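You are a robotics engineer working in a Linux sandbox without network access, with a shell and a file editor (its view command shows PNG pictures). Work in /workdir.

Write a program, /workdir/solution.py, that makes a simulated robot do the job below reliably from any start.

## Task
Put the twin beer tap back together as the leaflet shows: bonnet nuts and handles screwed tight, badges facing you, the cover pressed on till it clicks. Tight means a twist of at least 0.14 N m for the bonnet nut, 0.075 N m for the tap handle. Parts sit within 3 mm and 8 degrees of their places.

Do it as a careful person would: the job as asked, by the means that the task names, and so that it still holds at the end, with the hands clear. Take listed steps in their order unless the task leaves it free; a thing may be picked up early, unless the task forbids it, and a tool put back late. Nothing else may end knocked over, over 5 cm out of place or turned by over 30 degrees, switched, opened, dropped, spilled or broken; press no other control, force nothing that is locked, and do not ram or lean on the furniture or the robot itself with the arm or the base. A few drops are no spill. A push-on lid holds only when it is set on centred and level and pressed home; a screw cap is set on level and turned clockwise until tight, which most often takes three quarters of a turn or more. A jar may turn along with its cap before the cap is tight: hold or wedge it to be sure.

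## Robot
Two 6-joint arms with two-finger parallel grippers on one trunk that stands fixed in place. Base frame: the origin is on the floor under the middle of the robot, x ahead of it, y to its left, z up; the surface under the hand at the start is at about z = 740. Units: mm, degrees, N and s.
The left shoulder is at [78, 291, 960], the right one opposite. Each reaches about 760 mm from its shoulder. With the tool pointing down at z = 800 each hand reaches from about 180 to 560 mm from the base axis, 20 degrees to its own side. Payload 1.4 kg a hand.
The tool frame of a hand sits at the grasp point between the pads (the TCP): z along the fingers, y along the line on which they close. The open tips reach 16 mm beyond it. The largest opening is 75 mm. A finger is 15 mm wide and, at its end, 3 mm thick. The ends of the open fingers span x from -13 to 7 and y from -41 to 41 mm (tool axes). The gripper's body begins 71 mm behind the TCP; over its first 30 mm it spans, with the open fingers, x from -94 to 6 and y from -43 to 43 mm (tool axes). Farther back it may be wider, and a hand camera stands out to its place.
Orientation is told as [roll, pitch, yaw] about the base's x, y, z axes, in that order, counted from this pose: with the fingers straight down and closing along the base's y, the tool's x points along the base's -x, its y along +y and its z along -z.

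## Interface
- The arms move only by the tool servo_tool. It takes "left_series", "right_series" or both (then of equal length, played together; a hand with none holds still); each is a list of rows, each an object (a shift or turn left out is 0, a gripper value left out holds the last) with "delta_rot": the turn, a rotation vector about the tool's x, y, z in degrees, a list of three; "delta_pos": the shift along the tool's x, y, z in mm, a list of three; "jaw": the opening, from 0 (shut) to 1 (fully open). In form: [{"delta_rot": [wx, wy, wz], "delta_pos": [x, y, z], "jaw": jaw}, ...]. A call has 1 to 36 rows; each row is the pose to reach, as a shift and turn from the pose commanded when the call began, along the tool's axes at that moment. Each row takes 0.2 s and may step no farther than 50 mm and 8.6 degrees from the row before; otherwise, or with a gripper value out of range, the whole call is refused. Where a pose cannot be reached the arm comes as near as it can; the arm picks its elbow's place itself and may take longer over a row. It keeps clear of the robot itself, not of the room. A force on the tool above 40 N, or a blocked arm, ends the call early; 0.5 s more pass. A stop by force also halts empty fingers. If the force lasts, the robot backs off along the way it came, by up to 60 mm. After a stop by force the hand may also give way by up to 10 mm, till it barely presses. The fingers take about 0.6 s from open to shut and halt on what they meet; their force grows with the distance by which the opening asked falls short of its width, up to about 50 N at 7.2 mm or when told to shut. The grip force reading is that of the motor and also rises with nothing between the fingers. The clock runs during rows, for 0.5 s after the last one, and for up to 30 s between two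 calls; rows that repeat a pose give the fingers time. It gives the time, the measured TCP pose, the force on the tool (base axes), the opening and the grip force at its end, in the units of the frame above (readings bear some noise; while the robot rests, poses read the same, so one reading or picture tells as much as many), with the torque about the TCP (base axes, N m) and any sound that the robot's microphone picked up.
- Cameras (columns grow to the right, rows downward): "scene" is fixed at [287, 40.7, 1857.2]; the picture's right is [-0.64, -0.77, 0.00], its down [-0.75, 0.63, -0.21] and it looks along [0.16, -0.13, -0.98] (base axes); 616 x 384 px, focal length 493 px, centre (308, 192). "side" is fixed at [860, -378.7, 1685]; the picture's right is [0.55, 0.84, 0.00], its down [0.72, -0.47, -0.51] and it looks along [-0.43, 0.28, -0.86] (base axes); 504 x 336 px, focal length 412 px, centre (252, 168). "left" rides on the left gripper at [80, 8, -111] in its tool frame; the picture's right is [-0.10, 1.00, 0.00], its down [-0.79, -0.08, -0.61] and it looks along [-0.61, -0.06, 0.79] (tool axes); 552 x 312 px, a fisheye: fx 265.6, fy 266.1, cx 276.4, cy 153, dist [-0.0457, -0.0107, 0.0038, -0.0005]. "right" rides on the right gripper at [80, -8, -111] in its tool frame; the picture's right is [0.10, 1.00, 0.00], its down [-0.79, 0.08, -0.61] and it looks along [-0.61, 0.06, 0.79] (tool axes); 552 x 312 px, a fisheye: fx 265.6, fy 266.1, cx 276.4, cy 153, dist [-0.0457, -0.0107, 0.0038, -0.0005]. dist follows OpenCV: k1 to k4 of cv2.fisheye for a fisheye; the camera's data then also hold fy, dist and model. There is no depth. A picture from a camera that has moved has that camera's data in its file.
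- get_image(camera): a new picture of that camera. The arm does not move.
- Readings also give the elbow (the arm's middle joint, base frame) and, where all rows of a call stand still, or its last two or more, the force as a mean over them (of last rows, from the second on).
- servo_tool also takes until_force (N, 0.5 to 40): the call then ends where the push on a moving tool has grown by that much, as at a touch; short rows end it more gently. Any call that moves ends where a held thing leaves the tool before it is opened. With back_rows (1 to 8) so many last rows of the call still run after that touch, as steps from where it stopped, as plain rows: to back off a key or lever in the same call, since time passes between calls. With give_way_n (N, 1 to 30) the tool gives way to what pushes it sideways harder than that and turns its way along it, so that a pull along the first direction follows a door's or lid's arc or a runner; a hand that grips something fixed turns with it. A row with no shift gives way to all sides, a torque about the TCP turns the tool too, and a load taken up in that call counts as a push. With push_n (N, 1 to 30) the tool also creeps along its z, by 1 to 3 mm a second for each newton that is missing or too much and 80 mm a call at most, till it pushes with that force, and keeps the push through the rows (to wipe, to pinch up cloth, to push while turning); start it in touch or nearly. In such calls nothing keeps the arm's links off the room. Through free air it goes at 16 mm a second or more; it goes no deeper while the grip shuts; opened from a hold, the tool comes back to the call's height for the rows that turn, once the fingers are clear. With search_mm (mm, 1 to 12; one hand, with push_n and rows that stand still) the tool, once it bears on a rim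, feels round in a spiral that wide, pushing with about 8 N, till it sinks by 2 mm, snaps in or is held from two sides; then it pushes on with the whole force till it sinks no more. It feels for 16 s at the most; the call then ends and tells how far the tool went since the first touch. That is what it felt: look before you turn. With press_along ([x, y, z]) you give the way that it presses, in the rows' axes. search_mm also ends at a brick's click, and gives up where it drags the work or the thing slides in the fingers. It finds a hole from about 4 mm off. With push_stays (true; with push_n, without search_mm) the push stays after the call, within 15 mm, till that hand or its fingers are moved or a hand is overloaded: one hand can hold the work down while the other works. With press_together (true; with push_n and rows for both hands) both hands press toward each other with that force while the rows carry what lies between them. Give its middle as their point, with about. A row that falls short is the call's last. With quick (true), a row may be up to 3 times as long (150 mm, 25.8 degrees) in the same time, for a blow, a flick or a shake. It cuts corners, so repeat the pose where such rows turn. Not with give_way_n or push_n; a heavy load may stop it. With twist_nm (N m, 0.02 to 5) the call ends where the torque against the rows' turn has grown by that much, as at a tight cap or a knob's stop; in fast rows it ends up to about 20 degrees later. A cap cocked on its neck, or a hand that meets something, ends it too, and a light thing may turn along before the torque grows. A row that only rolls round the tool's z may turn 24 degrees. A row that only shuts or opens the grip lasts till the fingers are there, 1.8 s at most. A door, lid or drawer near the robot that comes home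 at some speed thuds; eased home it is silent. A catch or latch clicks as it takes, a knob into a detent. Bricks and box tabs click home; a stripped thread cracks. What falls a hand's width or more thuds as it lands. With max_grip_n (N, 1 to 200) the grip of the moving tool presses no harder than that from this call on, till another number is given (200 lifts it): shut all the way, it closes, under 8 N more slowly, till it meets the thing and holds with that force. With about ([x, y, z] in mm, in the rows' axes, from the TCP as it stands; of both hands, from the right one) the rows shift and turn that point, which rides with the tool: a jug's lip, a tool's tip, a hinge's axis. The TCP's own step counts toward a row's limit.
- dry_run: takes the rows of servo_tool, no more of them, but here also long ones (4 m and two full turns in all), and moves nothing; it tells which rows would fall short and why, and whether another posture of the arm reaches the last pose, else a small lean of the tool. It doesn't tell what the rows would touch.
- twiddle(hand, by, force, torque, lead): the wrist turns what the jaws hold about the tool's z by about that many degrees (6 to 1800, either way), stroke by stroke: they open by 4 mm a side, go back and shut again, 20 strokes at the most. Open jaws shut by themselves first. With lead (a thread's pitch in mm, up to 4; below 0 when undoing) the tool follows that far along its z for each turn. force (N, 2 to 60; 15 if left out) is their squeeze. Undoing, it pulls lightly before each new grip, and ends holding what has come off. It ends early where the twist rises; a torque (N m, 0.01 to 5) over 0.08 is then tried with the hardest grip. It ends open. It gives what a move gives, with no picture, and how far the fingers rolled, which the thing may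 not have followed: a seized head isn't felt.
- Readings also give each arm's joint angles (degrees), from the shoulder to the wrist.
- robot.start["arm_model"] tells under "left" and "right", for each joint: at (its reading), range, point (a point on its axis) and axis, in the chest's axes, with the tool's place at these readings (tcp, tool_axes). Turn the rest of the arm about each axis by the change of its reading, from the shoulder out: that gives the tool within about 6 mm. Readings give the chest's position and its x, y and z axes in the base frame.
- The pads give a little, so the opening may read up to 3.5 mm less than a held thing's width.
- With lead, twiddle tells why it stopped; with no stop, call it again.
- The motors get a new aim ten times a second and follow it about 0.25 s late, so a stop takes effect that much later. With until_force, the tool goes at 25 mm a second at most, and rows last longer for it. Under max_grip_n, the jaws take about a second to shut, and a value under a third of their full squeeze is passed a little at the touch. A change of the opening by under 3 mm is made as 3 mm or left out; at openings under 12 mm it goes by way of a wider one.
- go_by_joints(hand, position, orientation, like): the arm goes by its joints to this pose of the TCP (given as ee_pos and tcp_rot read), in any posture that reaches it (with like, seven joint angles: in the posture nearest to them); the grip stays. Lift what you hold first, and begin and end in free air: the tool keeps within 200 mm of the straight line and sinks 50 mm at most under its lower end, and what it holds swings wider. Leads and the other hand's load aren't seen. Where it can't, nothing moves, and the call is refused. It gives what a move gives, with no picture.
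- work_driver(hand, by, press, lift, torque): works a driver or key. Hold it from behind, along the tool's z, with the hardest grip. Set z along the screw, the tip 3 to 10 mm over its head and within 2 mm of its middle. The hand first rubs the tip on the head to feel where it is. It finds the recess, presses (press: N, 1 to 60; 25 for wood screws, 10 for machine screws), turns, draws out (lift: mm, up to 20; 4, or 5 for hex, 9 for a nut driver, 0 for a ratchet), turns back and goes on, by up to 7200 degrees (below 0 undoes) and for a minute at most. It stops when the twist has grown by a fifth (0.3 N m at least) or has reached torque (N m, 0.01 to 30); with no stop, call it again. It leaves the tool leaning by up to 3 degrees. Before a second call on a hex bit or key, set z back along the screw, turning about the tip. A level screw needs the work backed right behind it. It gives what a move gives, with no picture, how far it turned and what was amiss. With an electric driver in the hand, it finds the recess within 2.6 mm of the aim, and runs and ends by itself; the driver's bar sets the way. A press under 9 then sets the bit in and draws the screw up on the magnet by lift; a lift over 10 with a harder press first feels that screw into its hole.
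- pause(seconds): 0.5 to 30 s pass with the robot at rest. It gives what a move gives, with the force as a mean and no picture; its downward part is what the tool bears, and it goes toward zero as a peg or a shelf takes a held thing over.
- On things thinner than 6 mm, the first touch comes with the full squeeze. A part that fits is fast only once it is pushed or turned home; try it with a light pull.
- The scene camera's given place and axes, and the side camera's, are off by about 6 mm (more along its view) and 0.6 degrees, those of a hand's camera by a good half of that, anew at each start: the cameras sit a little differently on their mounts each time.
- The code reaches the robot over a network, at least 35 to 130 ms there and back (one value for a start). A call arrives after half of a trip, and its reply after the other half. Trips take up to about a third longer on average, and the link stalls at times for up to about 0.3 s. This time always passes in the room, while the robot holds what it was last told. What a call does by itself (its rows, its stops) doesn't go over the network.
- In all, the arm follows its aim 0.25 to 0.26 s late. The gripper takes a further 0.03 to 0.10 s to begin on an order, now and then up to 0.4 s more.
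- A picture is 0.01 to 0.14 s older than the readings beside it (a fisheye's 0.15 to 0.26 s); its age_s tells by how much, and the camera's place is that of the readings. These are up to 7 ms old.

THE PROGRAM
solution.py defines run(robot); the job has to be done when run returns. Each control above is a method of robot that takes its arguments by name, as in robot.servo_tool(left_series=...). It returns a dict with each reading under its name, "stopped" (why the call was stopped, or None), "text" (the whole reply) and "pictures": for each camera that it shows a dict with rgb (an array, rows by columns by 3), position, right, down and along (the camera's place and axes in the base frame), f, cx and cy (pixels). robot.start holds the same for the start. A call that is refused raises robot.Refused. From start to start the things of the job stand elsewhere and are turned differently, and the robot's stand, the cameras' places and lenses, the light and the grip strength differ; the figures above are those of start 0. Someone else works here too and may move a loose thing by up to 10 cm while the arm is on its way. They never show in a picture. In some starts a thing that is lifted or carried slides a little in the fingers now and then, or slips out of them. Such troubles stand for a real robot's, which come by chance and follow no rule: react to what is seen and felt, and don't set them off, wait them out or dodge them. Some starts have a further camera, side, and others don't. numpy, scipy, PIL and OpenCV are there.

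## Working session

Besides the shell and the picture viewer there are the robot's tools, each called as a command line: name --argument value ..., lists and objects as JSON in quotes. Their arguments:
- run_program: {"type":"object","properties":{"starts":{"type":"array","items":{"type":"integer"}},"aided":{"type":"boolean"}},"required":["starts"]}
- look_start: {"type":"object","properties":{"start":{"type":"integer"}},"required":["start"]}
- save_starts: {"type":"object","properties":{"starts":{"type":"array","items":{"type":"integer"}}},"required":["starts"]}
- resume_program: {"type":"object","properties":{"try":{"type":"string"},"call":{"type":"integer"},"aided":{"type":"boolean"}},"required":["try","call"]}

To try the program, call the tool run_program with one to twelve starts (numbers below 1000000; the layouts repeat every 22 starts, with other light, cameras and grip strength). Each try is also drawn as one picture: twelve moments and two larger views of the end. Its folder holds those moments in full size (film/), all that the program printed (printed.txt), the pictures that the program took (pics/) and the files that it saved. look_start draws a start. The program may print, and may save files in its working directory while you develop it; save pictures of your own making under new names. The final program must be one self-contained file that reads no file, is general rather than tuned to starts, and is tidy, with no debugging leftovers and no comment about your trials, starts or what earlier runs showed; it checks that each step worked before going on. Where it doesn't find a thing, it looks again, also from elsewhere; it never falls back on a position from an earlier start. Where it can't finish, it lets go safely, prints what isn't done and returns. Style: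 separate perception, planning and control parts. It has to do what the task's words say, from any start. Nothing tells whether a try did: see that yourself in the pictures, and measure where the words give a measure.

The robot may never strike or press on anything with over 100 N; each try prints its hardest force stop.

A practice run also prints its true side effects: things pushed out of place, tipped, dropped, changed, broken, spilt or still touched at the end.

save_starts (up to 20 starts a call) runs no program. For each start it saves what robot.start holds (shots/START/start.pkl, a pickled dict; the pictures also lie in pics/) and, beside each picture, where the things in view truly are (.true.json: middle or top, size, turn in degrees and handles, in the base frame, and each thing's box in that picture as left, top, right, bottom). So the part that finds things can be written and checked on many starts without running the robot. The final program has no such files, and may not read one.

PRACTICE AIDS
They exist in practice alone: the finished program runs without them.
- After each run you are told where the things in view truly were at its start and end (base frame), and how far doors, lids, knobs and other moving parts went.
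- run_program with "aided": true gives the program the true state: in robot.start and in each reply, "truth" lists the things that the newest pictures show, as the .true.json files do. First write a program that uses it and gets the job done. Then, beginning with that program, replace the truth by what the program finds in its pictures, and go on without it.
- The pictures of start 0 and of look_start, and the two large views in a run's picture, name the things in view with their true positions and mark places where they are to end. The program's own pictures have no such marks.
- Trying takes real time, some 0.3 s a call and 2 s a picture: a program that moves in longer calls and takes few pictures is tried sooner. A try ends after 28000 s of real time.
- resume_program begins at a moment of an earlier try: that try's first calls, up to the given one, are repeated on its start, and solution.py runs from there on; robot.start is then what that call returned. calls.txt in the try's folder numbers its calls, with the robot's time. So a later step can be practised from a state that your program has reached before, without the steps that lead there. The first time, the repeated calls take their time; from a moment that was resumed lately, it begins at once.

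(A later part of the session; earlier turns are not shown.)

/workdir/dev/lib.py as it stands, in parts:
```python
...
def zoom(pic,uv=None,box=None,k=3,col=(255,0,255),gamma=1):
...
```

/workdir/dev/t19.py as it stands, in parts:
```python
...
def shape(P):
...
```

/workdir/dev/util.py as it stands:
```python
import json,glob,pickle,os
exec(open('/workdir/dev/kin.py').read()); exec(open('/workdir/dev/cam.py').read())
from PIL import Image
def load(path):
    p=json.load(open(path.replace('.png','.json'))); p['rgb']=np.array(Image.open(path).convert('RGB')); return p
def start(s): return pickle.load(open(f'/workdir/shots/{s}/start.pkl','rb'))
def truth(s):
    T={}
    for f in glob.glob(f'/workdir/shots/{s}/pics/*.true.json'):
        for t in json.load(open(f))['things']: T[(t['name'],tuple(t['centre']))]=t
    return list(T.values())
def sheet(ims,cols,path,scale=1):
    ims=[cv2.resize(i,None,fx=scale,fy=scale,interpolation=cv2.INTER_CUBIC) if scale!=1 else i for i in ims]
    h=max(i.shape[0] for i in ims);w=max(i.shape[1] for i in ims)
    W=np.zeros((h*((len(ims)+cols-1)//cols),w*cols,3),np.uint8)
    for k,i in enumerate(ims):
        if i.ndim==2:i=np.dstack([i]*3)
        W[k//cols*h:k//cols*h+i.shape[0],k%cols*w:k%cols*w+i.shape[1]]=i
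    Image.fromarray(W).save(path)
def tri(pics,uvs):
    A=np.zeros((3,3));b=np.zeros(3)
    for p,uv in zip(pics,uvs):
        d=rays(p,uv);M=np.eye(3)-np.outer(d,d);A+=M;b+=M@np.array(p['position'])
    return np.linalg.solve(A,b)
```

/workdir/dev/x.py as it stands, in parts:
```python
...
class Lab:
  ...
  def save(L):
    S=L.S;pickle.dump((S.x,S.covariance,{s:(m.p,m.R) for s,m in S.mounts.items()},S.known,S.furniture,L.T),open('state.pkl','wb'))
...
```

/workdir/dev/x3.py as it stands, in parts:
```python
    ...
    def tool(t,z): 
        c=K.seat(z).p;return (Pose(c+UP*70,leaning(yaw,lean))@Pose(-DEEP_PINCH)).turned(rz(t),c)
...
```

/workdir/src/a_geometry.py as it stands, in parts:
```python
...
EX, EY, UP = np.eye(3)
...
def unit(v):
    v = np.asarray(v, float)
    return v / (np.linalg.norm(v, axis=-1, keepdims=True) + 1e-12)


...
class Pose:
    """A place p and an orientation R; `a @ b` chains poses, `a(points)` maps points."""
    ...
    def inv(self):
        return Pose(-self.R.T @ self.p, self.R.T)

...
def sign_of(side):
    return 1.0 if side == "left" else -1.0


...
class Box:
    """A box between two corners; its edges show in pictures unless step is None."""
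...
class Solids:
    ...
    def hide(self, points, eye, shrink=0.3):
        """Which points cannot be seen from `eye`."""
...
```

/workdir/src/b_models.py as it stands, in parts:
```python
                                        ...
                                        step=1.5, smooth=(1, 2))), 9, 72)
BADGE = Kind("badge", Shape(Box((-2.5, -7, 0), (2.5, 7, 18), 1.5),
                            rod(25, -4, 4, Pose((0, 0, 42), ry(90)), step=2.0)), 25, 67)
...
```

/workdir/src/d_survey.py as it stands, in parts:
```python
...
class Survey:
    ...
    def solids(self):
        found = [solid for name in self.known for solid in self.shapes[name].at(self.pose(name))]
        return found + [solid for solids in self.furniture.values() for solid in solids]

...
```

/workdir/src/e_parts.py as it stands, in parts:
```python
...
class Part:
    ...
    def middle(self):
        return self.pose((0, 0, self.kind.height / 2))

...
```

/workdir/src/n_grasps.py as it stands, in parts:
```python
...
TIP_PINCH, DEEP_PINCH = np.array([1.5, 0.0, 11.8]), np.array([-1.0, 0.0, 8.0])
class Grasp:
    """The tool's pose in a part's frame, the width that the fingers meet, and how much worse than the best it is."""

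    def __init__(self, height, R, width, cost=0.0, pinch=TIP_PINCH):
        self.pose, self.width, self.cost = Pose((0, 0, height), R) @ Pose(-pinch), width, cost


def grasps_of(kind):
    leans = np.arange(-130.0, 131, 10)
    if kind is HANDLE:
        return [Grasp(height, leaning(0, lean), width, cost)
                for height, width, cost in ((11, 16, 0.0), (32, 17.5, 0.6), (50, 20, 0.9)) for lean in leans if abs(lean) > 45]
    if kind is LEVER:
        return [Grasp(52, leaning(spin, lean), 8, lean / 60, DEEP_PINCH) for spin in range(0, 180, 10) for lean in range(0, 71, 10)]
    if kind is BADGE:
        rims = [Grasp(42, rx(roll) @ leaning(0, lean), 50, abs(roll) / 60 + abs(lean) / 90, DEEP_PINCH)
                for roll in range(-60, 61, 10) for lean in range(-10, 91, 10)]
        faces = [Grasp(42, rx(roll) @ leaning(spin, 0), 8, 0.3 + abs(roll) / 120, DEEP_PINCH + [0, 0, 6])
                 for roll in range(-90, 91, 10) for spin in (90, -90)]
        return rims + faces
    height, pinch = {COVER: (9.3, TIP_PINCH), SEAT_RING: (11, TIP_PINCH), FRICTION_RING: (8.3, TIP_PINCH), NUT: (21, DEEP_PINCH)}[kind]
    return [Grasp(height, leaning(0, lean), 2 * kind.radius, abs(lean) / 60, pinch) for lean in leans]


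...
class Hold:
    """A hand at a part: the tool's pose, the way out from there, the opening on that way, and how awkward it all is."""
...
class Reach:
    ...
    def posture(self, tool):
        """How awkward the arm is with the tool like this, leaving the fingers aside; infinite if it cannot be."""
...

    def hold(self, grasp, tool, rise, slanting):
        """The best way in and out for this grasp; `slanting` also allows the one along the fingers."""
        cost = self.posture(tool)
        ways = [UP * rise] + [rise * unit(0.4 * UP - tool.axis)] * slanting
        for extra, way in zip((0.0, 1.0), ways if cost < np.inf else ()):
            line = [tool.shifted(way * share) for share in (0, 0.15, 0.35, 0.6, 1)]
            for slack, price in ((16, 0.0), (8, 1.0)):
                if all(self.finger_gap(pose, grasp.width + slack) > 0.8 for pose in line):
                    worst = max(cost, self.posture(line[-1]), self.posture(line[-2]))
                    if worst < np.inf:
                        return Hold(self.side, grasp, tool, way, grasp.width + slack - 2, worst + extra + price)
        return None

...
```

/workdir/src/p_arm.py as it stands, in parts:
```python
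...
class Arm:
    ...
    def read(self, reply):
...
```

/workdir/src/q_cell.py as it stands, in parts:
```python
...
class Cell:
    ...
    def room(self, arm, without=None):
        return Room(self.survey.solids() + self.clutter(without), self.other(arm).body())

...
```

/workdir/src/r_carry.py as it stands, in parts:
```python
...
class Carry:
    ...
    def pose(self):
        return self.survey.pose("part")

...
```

View /workdir/v/a.png

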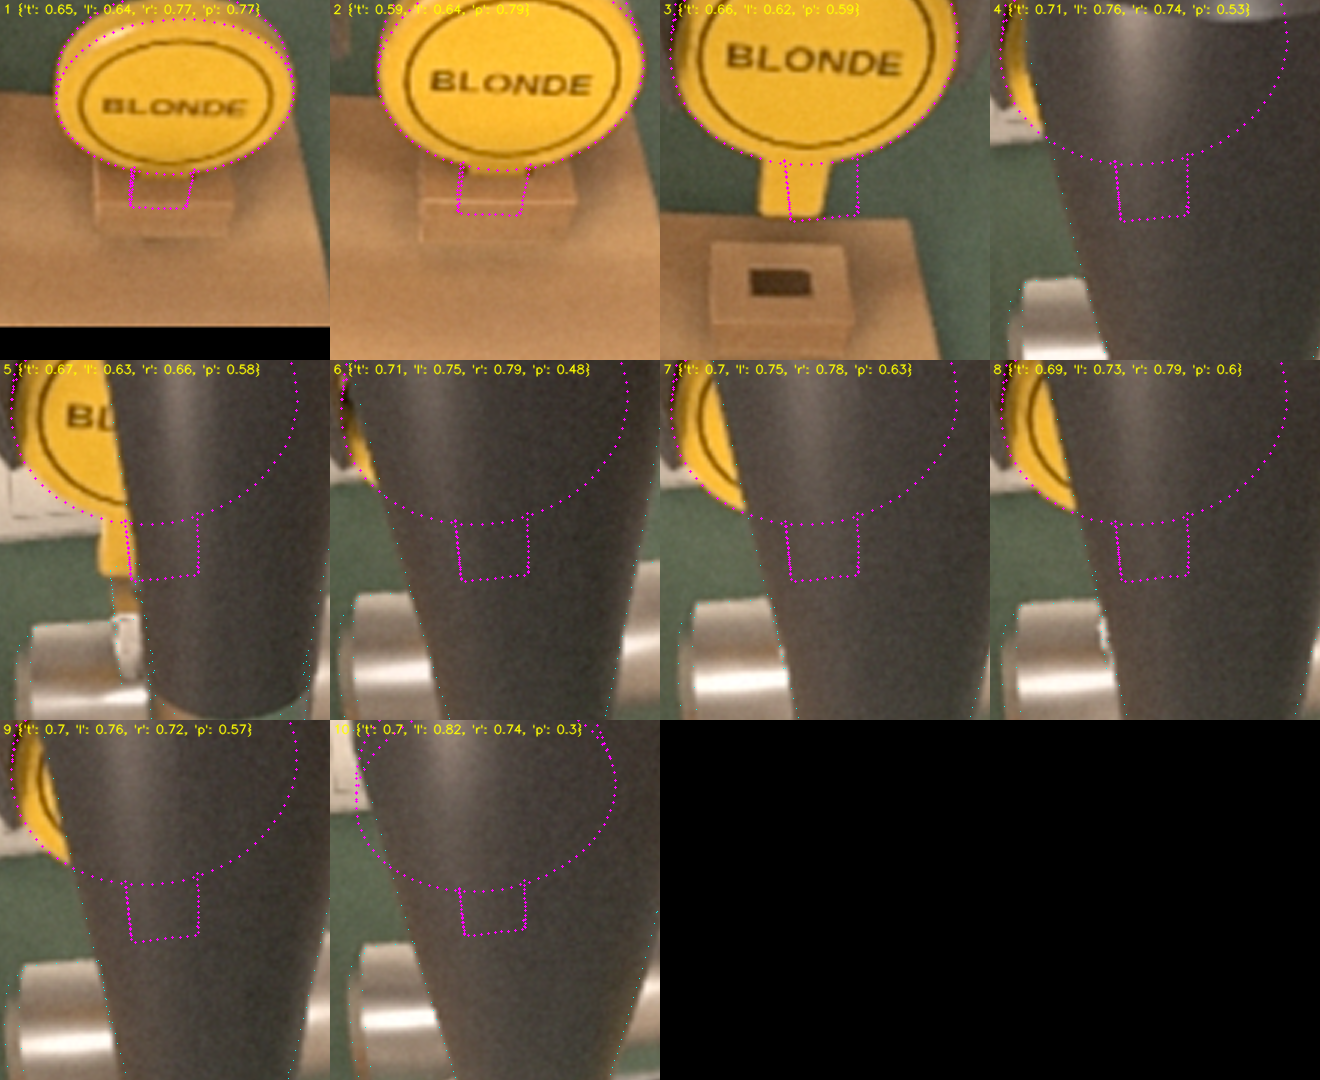

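```bash
cd /workdir && ls runs/045_start3/pics | grep png | tail -14 | tr '\n' ' '; sed -n 1,52p dev/lib.py
```

```text
624_scene.png 625_left.png 628_left.png 630_left.png 633_left.png 635_left.png 642_left.png 644_left.png 648_left.png 650_left.png 652_left.png 655_left.png 657_left.png 660_left.png import os
os.environ['OMP_NUM_THREADS']='1';os.environ['OPENBLAS_NUM_THREADS']='1'
import json,glob,pickle,time,sys
from PIL import Image
VERB=[1]
def dbg(*a):
    if VERB[0]:print(*a)
for _f in sorted(glob.glob('/workdir/src/[a-y]_*.py')): exec(compile(open(_f).read(),_f,'exec'))
np.set_printoptions(suppress=True,linewidth=200,precision=2)
_u=open('/workdir/dev/util.py').read();exec(_u[_u.index('def load'):_u.index('def tri')])
def zoom(pic,uv=None,box=None,k=3,col=(255,0,255),gamma=1):
    im=pic.rgb if gamma==1 else (255*(pic.rgb/255)**gamma).astype(np.uint8)
    x0,y0,x1,y1=[int(v) for v in box] if box is not None else (0,0,im.shape[1],im.shape[0])
    M=np.array([[k,0,-x0*k+(k-1)/2],[0,k,-y0*k+(k-1)/2]],float)
    im=cv2.warpAffine(im,M,(int((x1-x0)*k),int((y1-y0)*k)),flags=cv2.INTER_CUBIC)
    if uv is not None:
        for U,c in (uv if isinstance(uv,list) else [(uv,col)]):
            for a in U@M[:,:2].T+M[:,2]:
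                if abs(a).max()<1e4: cv2.circle(im,tuple(np.round(a).astype(int)),1 if k>=3 else 0,c,-1)
    return im
def label(im,t): cv2.putText(im,str(t),(3,13),0,.45,(255,255,0),1,cv2.LINE_AA);return im

def reading(o,s):
    r=o[s+'_tcp_rot'];return Pose(o[s+'_ee_pos'],rz(r[2])@ry(r[1])@rx(r[0])@TOOL_DOWN)
def runpics(folder,s):
    d=start(s);gm={k:reading(d,k).inv@Picture(k,d['pictures'][k]).given for k in SIDES};out=[]
    for f in sorted(glob.glob(folder+'/pics/*.png')):
        n=f[:-4].split('_')[-1];p=Picture(n,load(f));p.no=int(os.path.basename(f).split('_')[0])
        if n in SIDES: p.joints=inverse(p.given@gm[n].inv,n)
        out.append(p)
    return out,gm
def blank(p,w=75):
    for s in (1,-1): p.cover(p.tool([c for l in FINGER_LEVELS for c in finger_corners(l,w,s)]),3)
    p.cover(p.tool(grid(np.linspace(-94, 8, 5), np.linspace(-60, 60, 9), -62)), 3)
exec(open('/workdir/dev/dbg.py').read().replace('def dbg(','def dbg_('))
def data(pat): return pickle.load(open(sorted(glob.glob('/workdir/runs/%s/d.pkl'%pat))[-1],'rb'))
SETS={13:'020',14:'020',15:'021',0:'021',1:'021',6:'021',18:'021',4:'021'}
def dataset(s):
    D=data('%s_start%d'%(SETS[s],s));S=unpack_survey(D['survey'])
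    B=[t for t in D['truth'] if t['name']=='parts board'];a=[];b=[]
    for t in B:
        n=min(('left board','right board'),key=lambda n:norm(S.pose(n).p[:2]-t['centre'][:2]));a.append(S.pose(n).p);b.append(np.r_[t['centre'][:2],TABLE])
    a,b=np.array(a),np.array(b);dy=heading(a[1]-a[0])-heading(b[1]-b[0]) if len(a)>1 else 0
    G=Pose(a.mean(0),rz(dy))@Pose(-b.mean(0))
    for t in D['truth']+[t for t,_,_ in D['parts']]:t['c']=G(t['centre'])
    return D,S
NAMES={'manifold cover':COVER,'seat ring':SEAT_RING,'friction ring':FRICTION_RING,'bonnet nut':NUT,'tap handle':HANDLE}
def racks(S):return [h for s in SIDES for k in(LEVER,BADGE) for h in Part(k,S.pose(s+' board')@racked(k,s)).hulls()]
def leaf(S,s):
    import ast
    l=[l for l in open(glob.glob('/workdir/runs/%s_start%d/log.txt'%(SETS[s],s))[0]) if l.startswith('leaflet')][-1]
    S.leaflet=on_table(*ast.literal_eval(l[8:l.index(']')+1]))(LEAFLET)
```

```bash
cd /workdir/dev && cat > t20.py <<'EOF'
from lib import *
ims=[]
for n,box in (('635',(225,55,335,175)),('628',(200,20,380,200))):
    im=np.array(Image.open('/workdir/runs/045_start3/pics/%s_left.png'%n))[...,:3]
    ims.append(im)
p=type('P',(),{})()
p.rgb=np.ascontiguousarray(ims[0][::-1,::-1]);a=zoom(p,None,(200,110,340,290),5)
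p.rgb=np.ascontiguousarray(np.array(Image.open('/workdir/runs/045_start3/pics/644_left.png'))[::-1,::-1,:3]);b=zoom(p,None,(0,0,552,312),1.3)
c=np.zeros((900,700+720,3),np.uint8);c[:,:700]=a;c[:b.shape[0],700:700+b.shape[1]]=b
Image.fromarray(c).save('/workdir/v/a.png')
EOF
python t20.py
```

```text
(no output)
```

View /workdir/v/a.png

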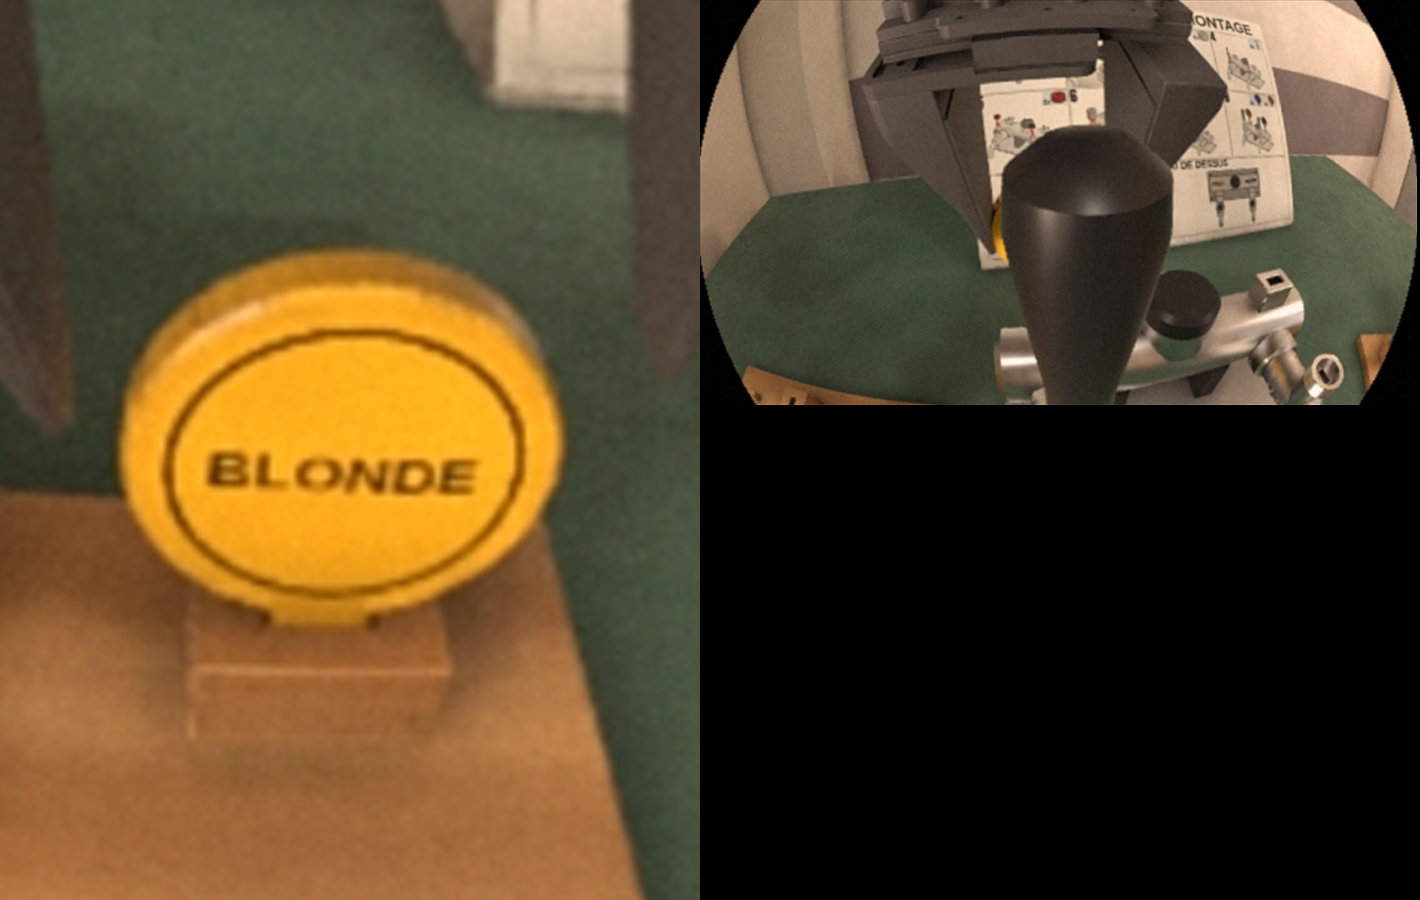

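```bash
cd /workdir
cat dev/t16.py; cd dev; time python t16.py 2>&1 | cut -c1-260 | head -50
```

```text
from lib import *
# direct-plan feasibility on all saved starts from truth
VERB[0]=0
import pickle
def scene(s):
    S=Survey();S.covariance*=0;T=truth(s)
    f='/workdir/dev/taps2.pkl';taps=pickle.load(open(f,'rb')) if os.path.exists(f) else {}
    if s not in taps:
        S2=Survey();d=start(s);pics=[Picture(n,d['pictures'][n]) for n in d['pictures'] if n not in SIDES]
        S2.find_tap(pics)
        for p in pics:S2.align([p]);S2.improve(p)
        S2.find_others(pics);taps=pickle.load(open(f,'rb')) if os.path.exists(f) else {};taps[s]=(S2.state('tap'),S2.furniture);pickle.dump(taps,open(f,'wb'))
    S.reset('tap',taps[s][0],[0]*3);S.furniture=taps[s][1];tap=S.pose('tap')
    for t in T:
        if t['name']=='parts board':S.reset(('left' if tap.inv(t['centre'])[1]>0 else 'right')+' board',[*t['centre'][:2],wrap(t['yaw']+90)],[0]*3)
    parts=[]
    for t in T:
        k=NAMES.get(t['name'])
        if k:
            ax=rz(np.random.uniform(0,360))@ry(t['tilt']%180)@UP;R=frames_along(ax[None])[0];parts.append(Part(k,Pose(np.array(t['centre'])-ax*k.height/2+[0,0,.3],R)))
    parts+=[Part(k,S.pose(sd+' board')@racked(k,sd)) for sd in SIDES for k in(LEVER,BADGE) if sd+' board' in S.known]
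    return S,parts

ORDER=(COVER,SEAT_RING,LEVER,FRICTION_RING,NUT,HANDLE,BADGE)
if __name__=='__main__':
  for s in map(int,sys.argv[1:]):
    np.random.seed(s);S,parts=scene(s);t0=time.time();out=[];tap=S.pose('tap')
    for k in ORDER:
        for side in SIDES[:1 if k is COVER else 2]:
            mine=[p for p in parts if p.kind is k]
            if not mine:out.append(k.name[:4]+' none');continue
            p=max(mine,key=lambda p:tap.inv(p.middle)[1]*sign_of(side));parts.remove(p)
            room=Room(S.solids()+[x for q in parts for x in q.solids()]);goal=Part(k,tap@seat_of(k,side));best=[];n=''
            for hand in SIDES:
                R=Reach(S,hand,room);a=R.holds(p,45,k in LOOSE_KINDS);b=R.holds(goal,ENTRY_HEIGHTS[k]-SEAT_HEIGHTS[k]+15);best.append(cheapest_pair(a,b));n+=' %d/%d'%(len(a),len(b))
            c,a,b=min(best,key=lambda v:v[0])
            out.append('%s %s'%(k.name[:4],'%.1f%s%d'%(c,a.side[0],angle(b.tool.axis,-UP)) if a else 'NO(%s t%d)'%(n,p.tilt)))
            S.shapes['tap']=Shape(*S.shapes['tap'].pieces,Fixed(k.shape,seat_of(k,side)))
    print(s,'%.0fs'%(time.time()-t0),' | '.join(out),flush=True)
real	0m0.813s
user	0m0.452s
sys	0m0.148s
```

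```bash
cd /workdir && python - <<'EOF'
import re
def sub(f,a,b,n=1):
    s=open(f).read(); assert s.count(a)>=1,(f,a); open(f,'w').write(s.replace(a,b) if n==0 else s.replace(a,b,n))
f='src/n_grasps.py'
sub(f,'''    """The tool's pose in a part's frame, the width that the fingers meet, and how much worse than the best it is."""

    def __init__(self, height, R, width, cost=0.0, pinch=TIP_PINCH):
        self.pose, self.width, self.cost = Pose((0, 0, height), R) @ Pose(-pinch), width, cost
''','''    """The tool's pose in a part's frame, the width that the fingers meet, and how much worse than the best it is.

    The part's points `centred` come to lie midway between the fingers as they close.
    """

    def __init__(self, height, R, width, cost=0.0, pinch=TIP_PINCH, centred=((0, 0, -10), (0, 0, 10))):
        self.pose, self.width, self.cost = Pose((0, 0, height), R) @ Pose(-pinch), width, cost
        self.centred = np.array(centred) + UP * height
''')
sub(f,'''abs(roll) / 60 + abs(lean) / 90, DEEP_PINCH)''','''abs(roll) / 90 + abs(lean) / 90, DEEP_PINCH, (4 * EX, -4 * EX))''')
sub(f,'''0.3 + abs(roll) / 120, DEEP_PINCH + [0, 0, 6])''','''0.6 + abs(roll) / 120, DEEP_PINCH, (9 * EY, -9 * EY, 9 * UP))''')
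sub(f,'''    def hold(self, grasp, tool, rise, slanting):
        """The best way in and out for this grasp; `slanting` also allows the one along the fingers."""
        cost = self.posture(tool)
''','''    def blind(self, grasp, tool):
        """Whether something stands between the hand's camera and the foot of the part."""
        eye, foot = tool((80, 8 * sign_of(self.side), -111)), (tool @ grasp.pose.inv).p
        return self.room.solids.hide([foot + 45 * unit(eye - foot)], eye, shrink=-9.0)[0]

    def hold(self, grasp, tool, rise, slanting):
        """The best way in and out for this grasp; `slanting` also allows the one along the fingers."""
        cost = self.posture(tool)
''')
sub(f,'''                        return Hold(self.side, grasp, tool, way, grasp.width + slack - 2, worst + extra + price)''',
'''                        worst += extra + price + 2 * self.blind(grasp, line[2])
                        return Hold(self.side, grasp, tool, way, grasp.width + slack - 2, worst)''')
sub('src/b_models.py','Box((-2.5, -7, 0), (2.5, 7, 18), 1.5)','Box((-2.5, -6, 0), (2.5, 6, 18), 1.0)')
sub('dev/t16.py',"'NO(%s t%d)'%(n,p.tilt)))","'NO(%s t%d tap%s base%s)'%(n,p.tilt,tap.inv(p.middle).round().astype(int).tolist(),p.middle[:2].astype(int).tolist())))")
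sub('dev/t16.py',"'%s %s'%(k.name[:4],'%.1f%s%d'","'%s %s'%(k.name[:2],'%.1f%s%d'")
sub('dev/t16.py',"' | '.join(out)","' '.join(out)")
EOF
cd dev; (python t16.py 0 1 2 3 4 5 6 7 8 9 > /tmp/a.txt & python t16.py 10 11 12 13 14 15 16 17 18 19 > /tmp/b.txt; wait); cat /tmp/a.txt /tmp/b.txt
```

```text
0 6s co 1.2r30 se 1.4l40 se 3.9r50 ba 0.8l30 ba 0.8r20 fr NO( 0/14 0/12 t0 tap[-67, -15, 4] base[512, -75]) fr 0.9r20 bo 1.2r30 bo 0.8r20 ha 2.1l60 ha 0.7r80 ba 1.5l35 ba 1.2r27
1 7s co 1.2r30 se 1.0l10 se 0.6r10 ba 0.7l20 ba 0.7r10 fr NO( 0/16 0/14 t0 tap[40, 56, 10] base[570, 47]) fr 2.2r30 bo 0.8l20 bo 0.8r10 ha 1.4r90 ha 1.9r50 ba 1.1l27 ba 1.1r22
2 6s co 1.1l30 se 0.7l10 se 0.6r10 ba 0.8l20 ba 0.7r10 fr 0.8l10 fr 1.1l30 bo 0.8l20 bo 0.8r10 ha 1.8l50 ha 1.7r50 ba 1.2l27 ba 1.1r22
3 7s co 1.0l30 se 1.3l30 se 0.7r10 ba 0.7l20 ba 0.7r10 fr 0.8l20 fr NO( 0/12 0/17 t0 tap[52, -65, 4] base[586, -77]) bo 0.9l20 bo 1.4r40 ha 0.5l70 ha 0.7r70 ba 1.1l27 ba 1.1r22
4 4s co 0.6l10 se 0.7l0 se 0.8l20 ba 0.6l0 ball none fr 1.7l20 fr 0.7l10 bo 0.6l0 bo 1.0l20 ha NO( 0/25 0/6 t88 tap[-61, 118, 11] base[363, 447]) ha 0.7r99 ba 1.1l10 badg none
5 5s co 1.6l40 se 0.8r10 se NO( 0/9 0/22 t0 tap[-15, -133, 6] base[524, -241]) ba 1.0r20 ball none fr 1.7l70 fr 1.0r30 bo 0.9r20 bo 0.6r10 ha 1.8l50 ha 1.8r50 ba 1.3r27 badg none
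6 5s co 1.4r40 se 1.0l30 se 0.7r20 ba 1.0l30 ba 0.8r20 fr 1.1l30 fr 1.0r20 bo 1.4r40 bo 2.7r40 ha 2.6l50 ha 3.3r60 ba 1.9l48 ba 1.9r41
7 5s co 1.5r40 se 0.7r20 se 0.6r10 ba 1.1l40 ba 0.7r20 fr NO( 0/9 0/16 t0 tap[135, 170, 4] base[716, 6]) fr 1.1r20 bo 1.2l40 bo 2.5r50 ha 6.4l50 ha 0.6r70 ba 1.5r27 ba 1.2r27
8 6s co 1.2r20 se 1.3l40 se 0.8r10 ba 0.8l20 ba 0.6r10 fr 1.1l30 fr 0.8r10 bo 0.8r20 bo 1.6r20 ha 0.5l70 ha 1.7r80 ba 1.4l35 ba 1.2r22
9 6s co 1.2r30 se 0.7l20 se 0.7r20 ba 0.7l20 ba 0.8r20 fr 0.8l20 fr 1.2r30 bo 0.9l20 bo 1.1r30 ha 0.7l70 ha 0.7r70 ba 1.2l27 ba 1.2r27
10 6s co 1.2l30 se NO( 0/23 0/9 t90 tap[-80, 18, 9] base[511, 60]) se 1.0l30 ba 0.9l30 ba 0.8r30 fr 0.9l20 fr 1.2r40 bo 1.0l20 bo 1.0r30 ha 0.9l80 ha 0.9l80 ba 1.5l35 ba 1.5r35
11 7s co 0.9r20 se 0.7r20 se 0.8r10 ba 0.9l20 ba 0.7r10 fr 1.9r50 fr 0.9r20 bo 1.6l30 bo 1.5r10 ha 1.5l50 ha 1.8r60 ba 1.2l27 ba 1.1r22
12 5s co 1.1r20 se 1.9l50 se 2.9r80 ba 1.0l40 ba 0.7r20 fr 0.9r20 fr 0.8r20 bo 1.3l40 bo 1.3r30 ha 0.5l80 ha NO( 0/17 10/26 t87 tap[38, -312, 11] base[621, -471]) ba 1.4r27 ba 1.3r27
13 6s co 1.0r20 se 1.2l30 se 0.9r30 ba 1.2l40 ba 0.7r20 fr 0.8r20 fr 0.8r10 bo 2.1l70 bo 1.1r30 ha 2.4l50 ha 1.0r60 ba 1.7r27 ba 1.2r27
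14 6s co 1.5r10 se 3.7l50 se 0.6r0 ba 0.9l30 ba 0.6r10 fr 1.0l30 fr 1.4r0 bo 2.5l70 bo 0.8r10 ha 0.7l70 ha 1.5r50 ba 1.3r22 ba 1.2r22
15 5s co 1.1l30 se 0.9l20 se 0.9r20 ba 0.7l20 ba 1.0r30 fr 1.6r40 fr 1.7l50 bo 1.0l20 bo 0.9r20 ha NO( 0/27 0/20 t87 tap[-41, 138, 10] base[542, 175]) ha 1.8r80 ba 1.2l27 ba 1.9r41
16 5s co 0.8r20 se 0.7l10 se 1.3r40 ba 0.7l20 ball none fr 0.8l20 fr 0.7r10 bo 1.4l40 bo 0.6r10 ha 0.8l70 ha 1.0r80 ba 1.1l27 badg none
17 5s co 1.2l40 se 1.4l40 se 1.1r20 ba 0.7l20 ba 0.8r20 fr 1.2l40 fr 1.2r30 bo 2.0l70 bo 0.8r20 ha 2.0l80 ha 1.6r50 ba 1.4l27 ba 1.2r27
18 6s co 0.8r10 se 0.7r20 se 2.9l50 ba 0.9l30 ba 0.7r10 fr NO( 0/12 0/18 t90 tap[-37, 166, 10] base[490, 10]) fr NO( 0/5 0/15 t0 tap[42, -61, 10] base[570, -217]) bo 1.4r40 bo 0.7r10 ha 1.0l70 ha 4.5r90 ba 1.4l35 ba 1.3r22
19 6s co 1.4r30 se 2.5r50 se 0.8r20 ba 0.9l30 ba 0.8r20 fr 1.6l30 fr 0.8r20 bo 1.0l30 bo 1.4r30 ha 0.7l70 ha 0.8r80 ba 1.8l43 ba 1.2r27
```

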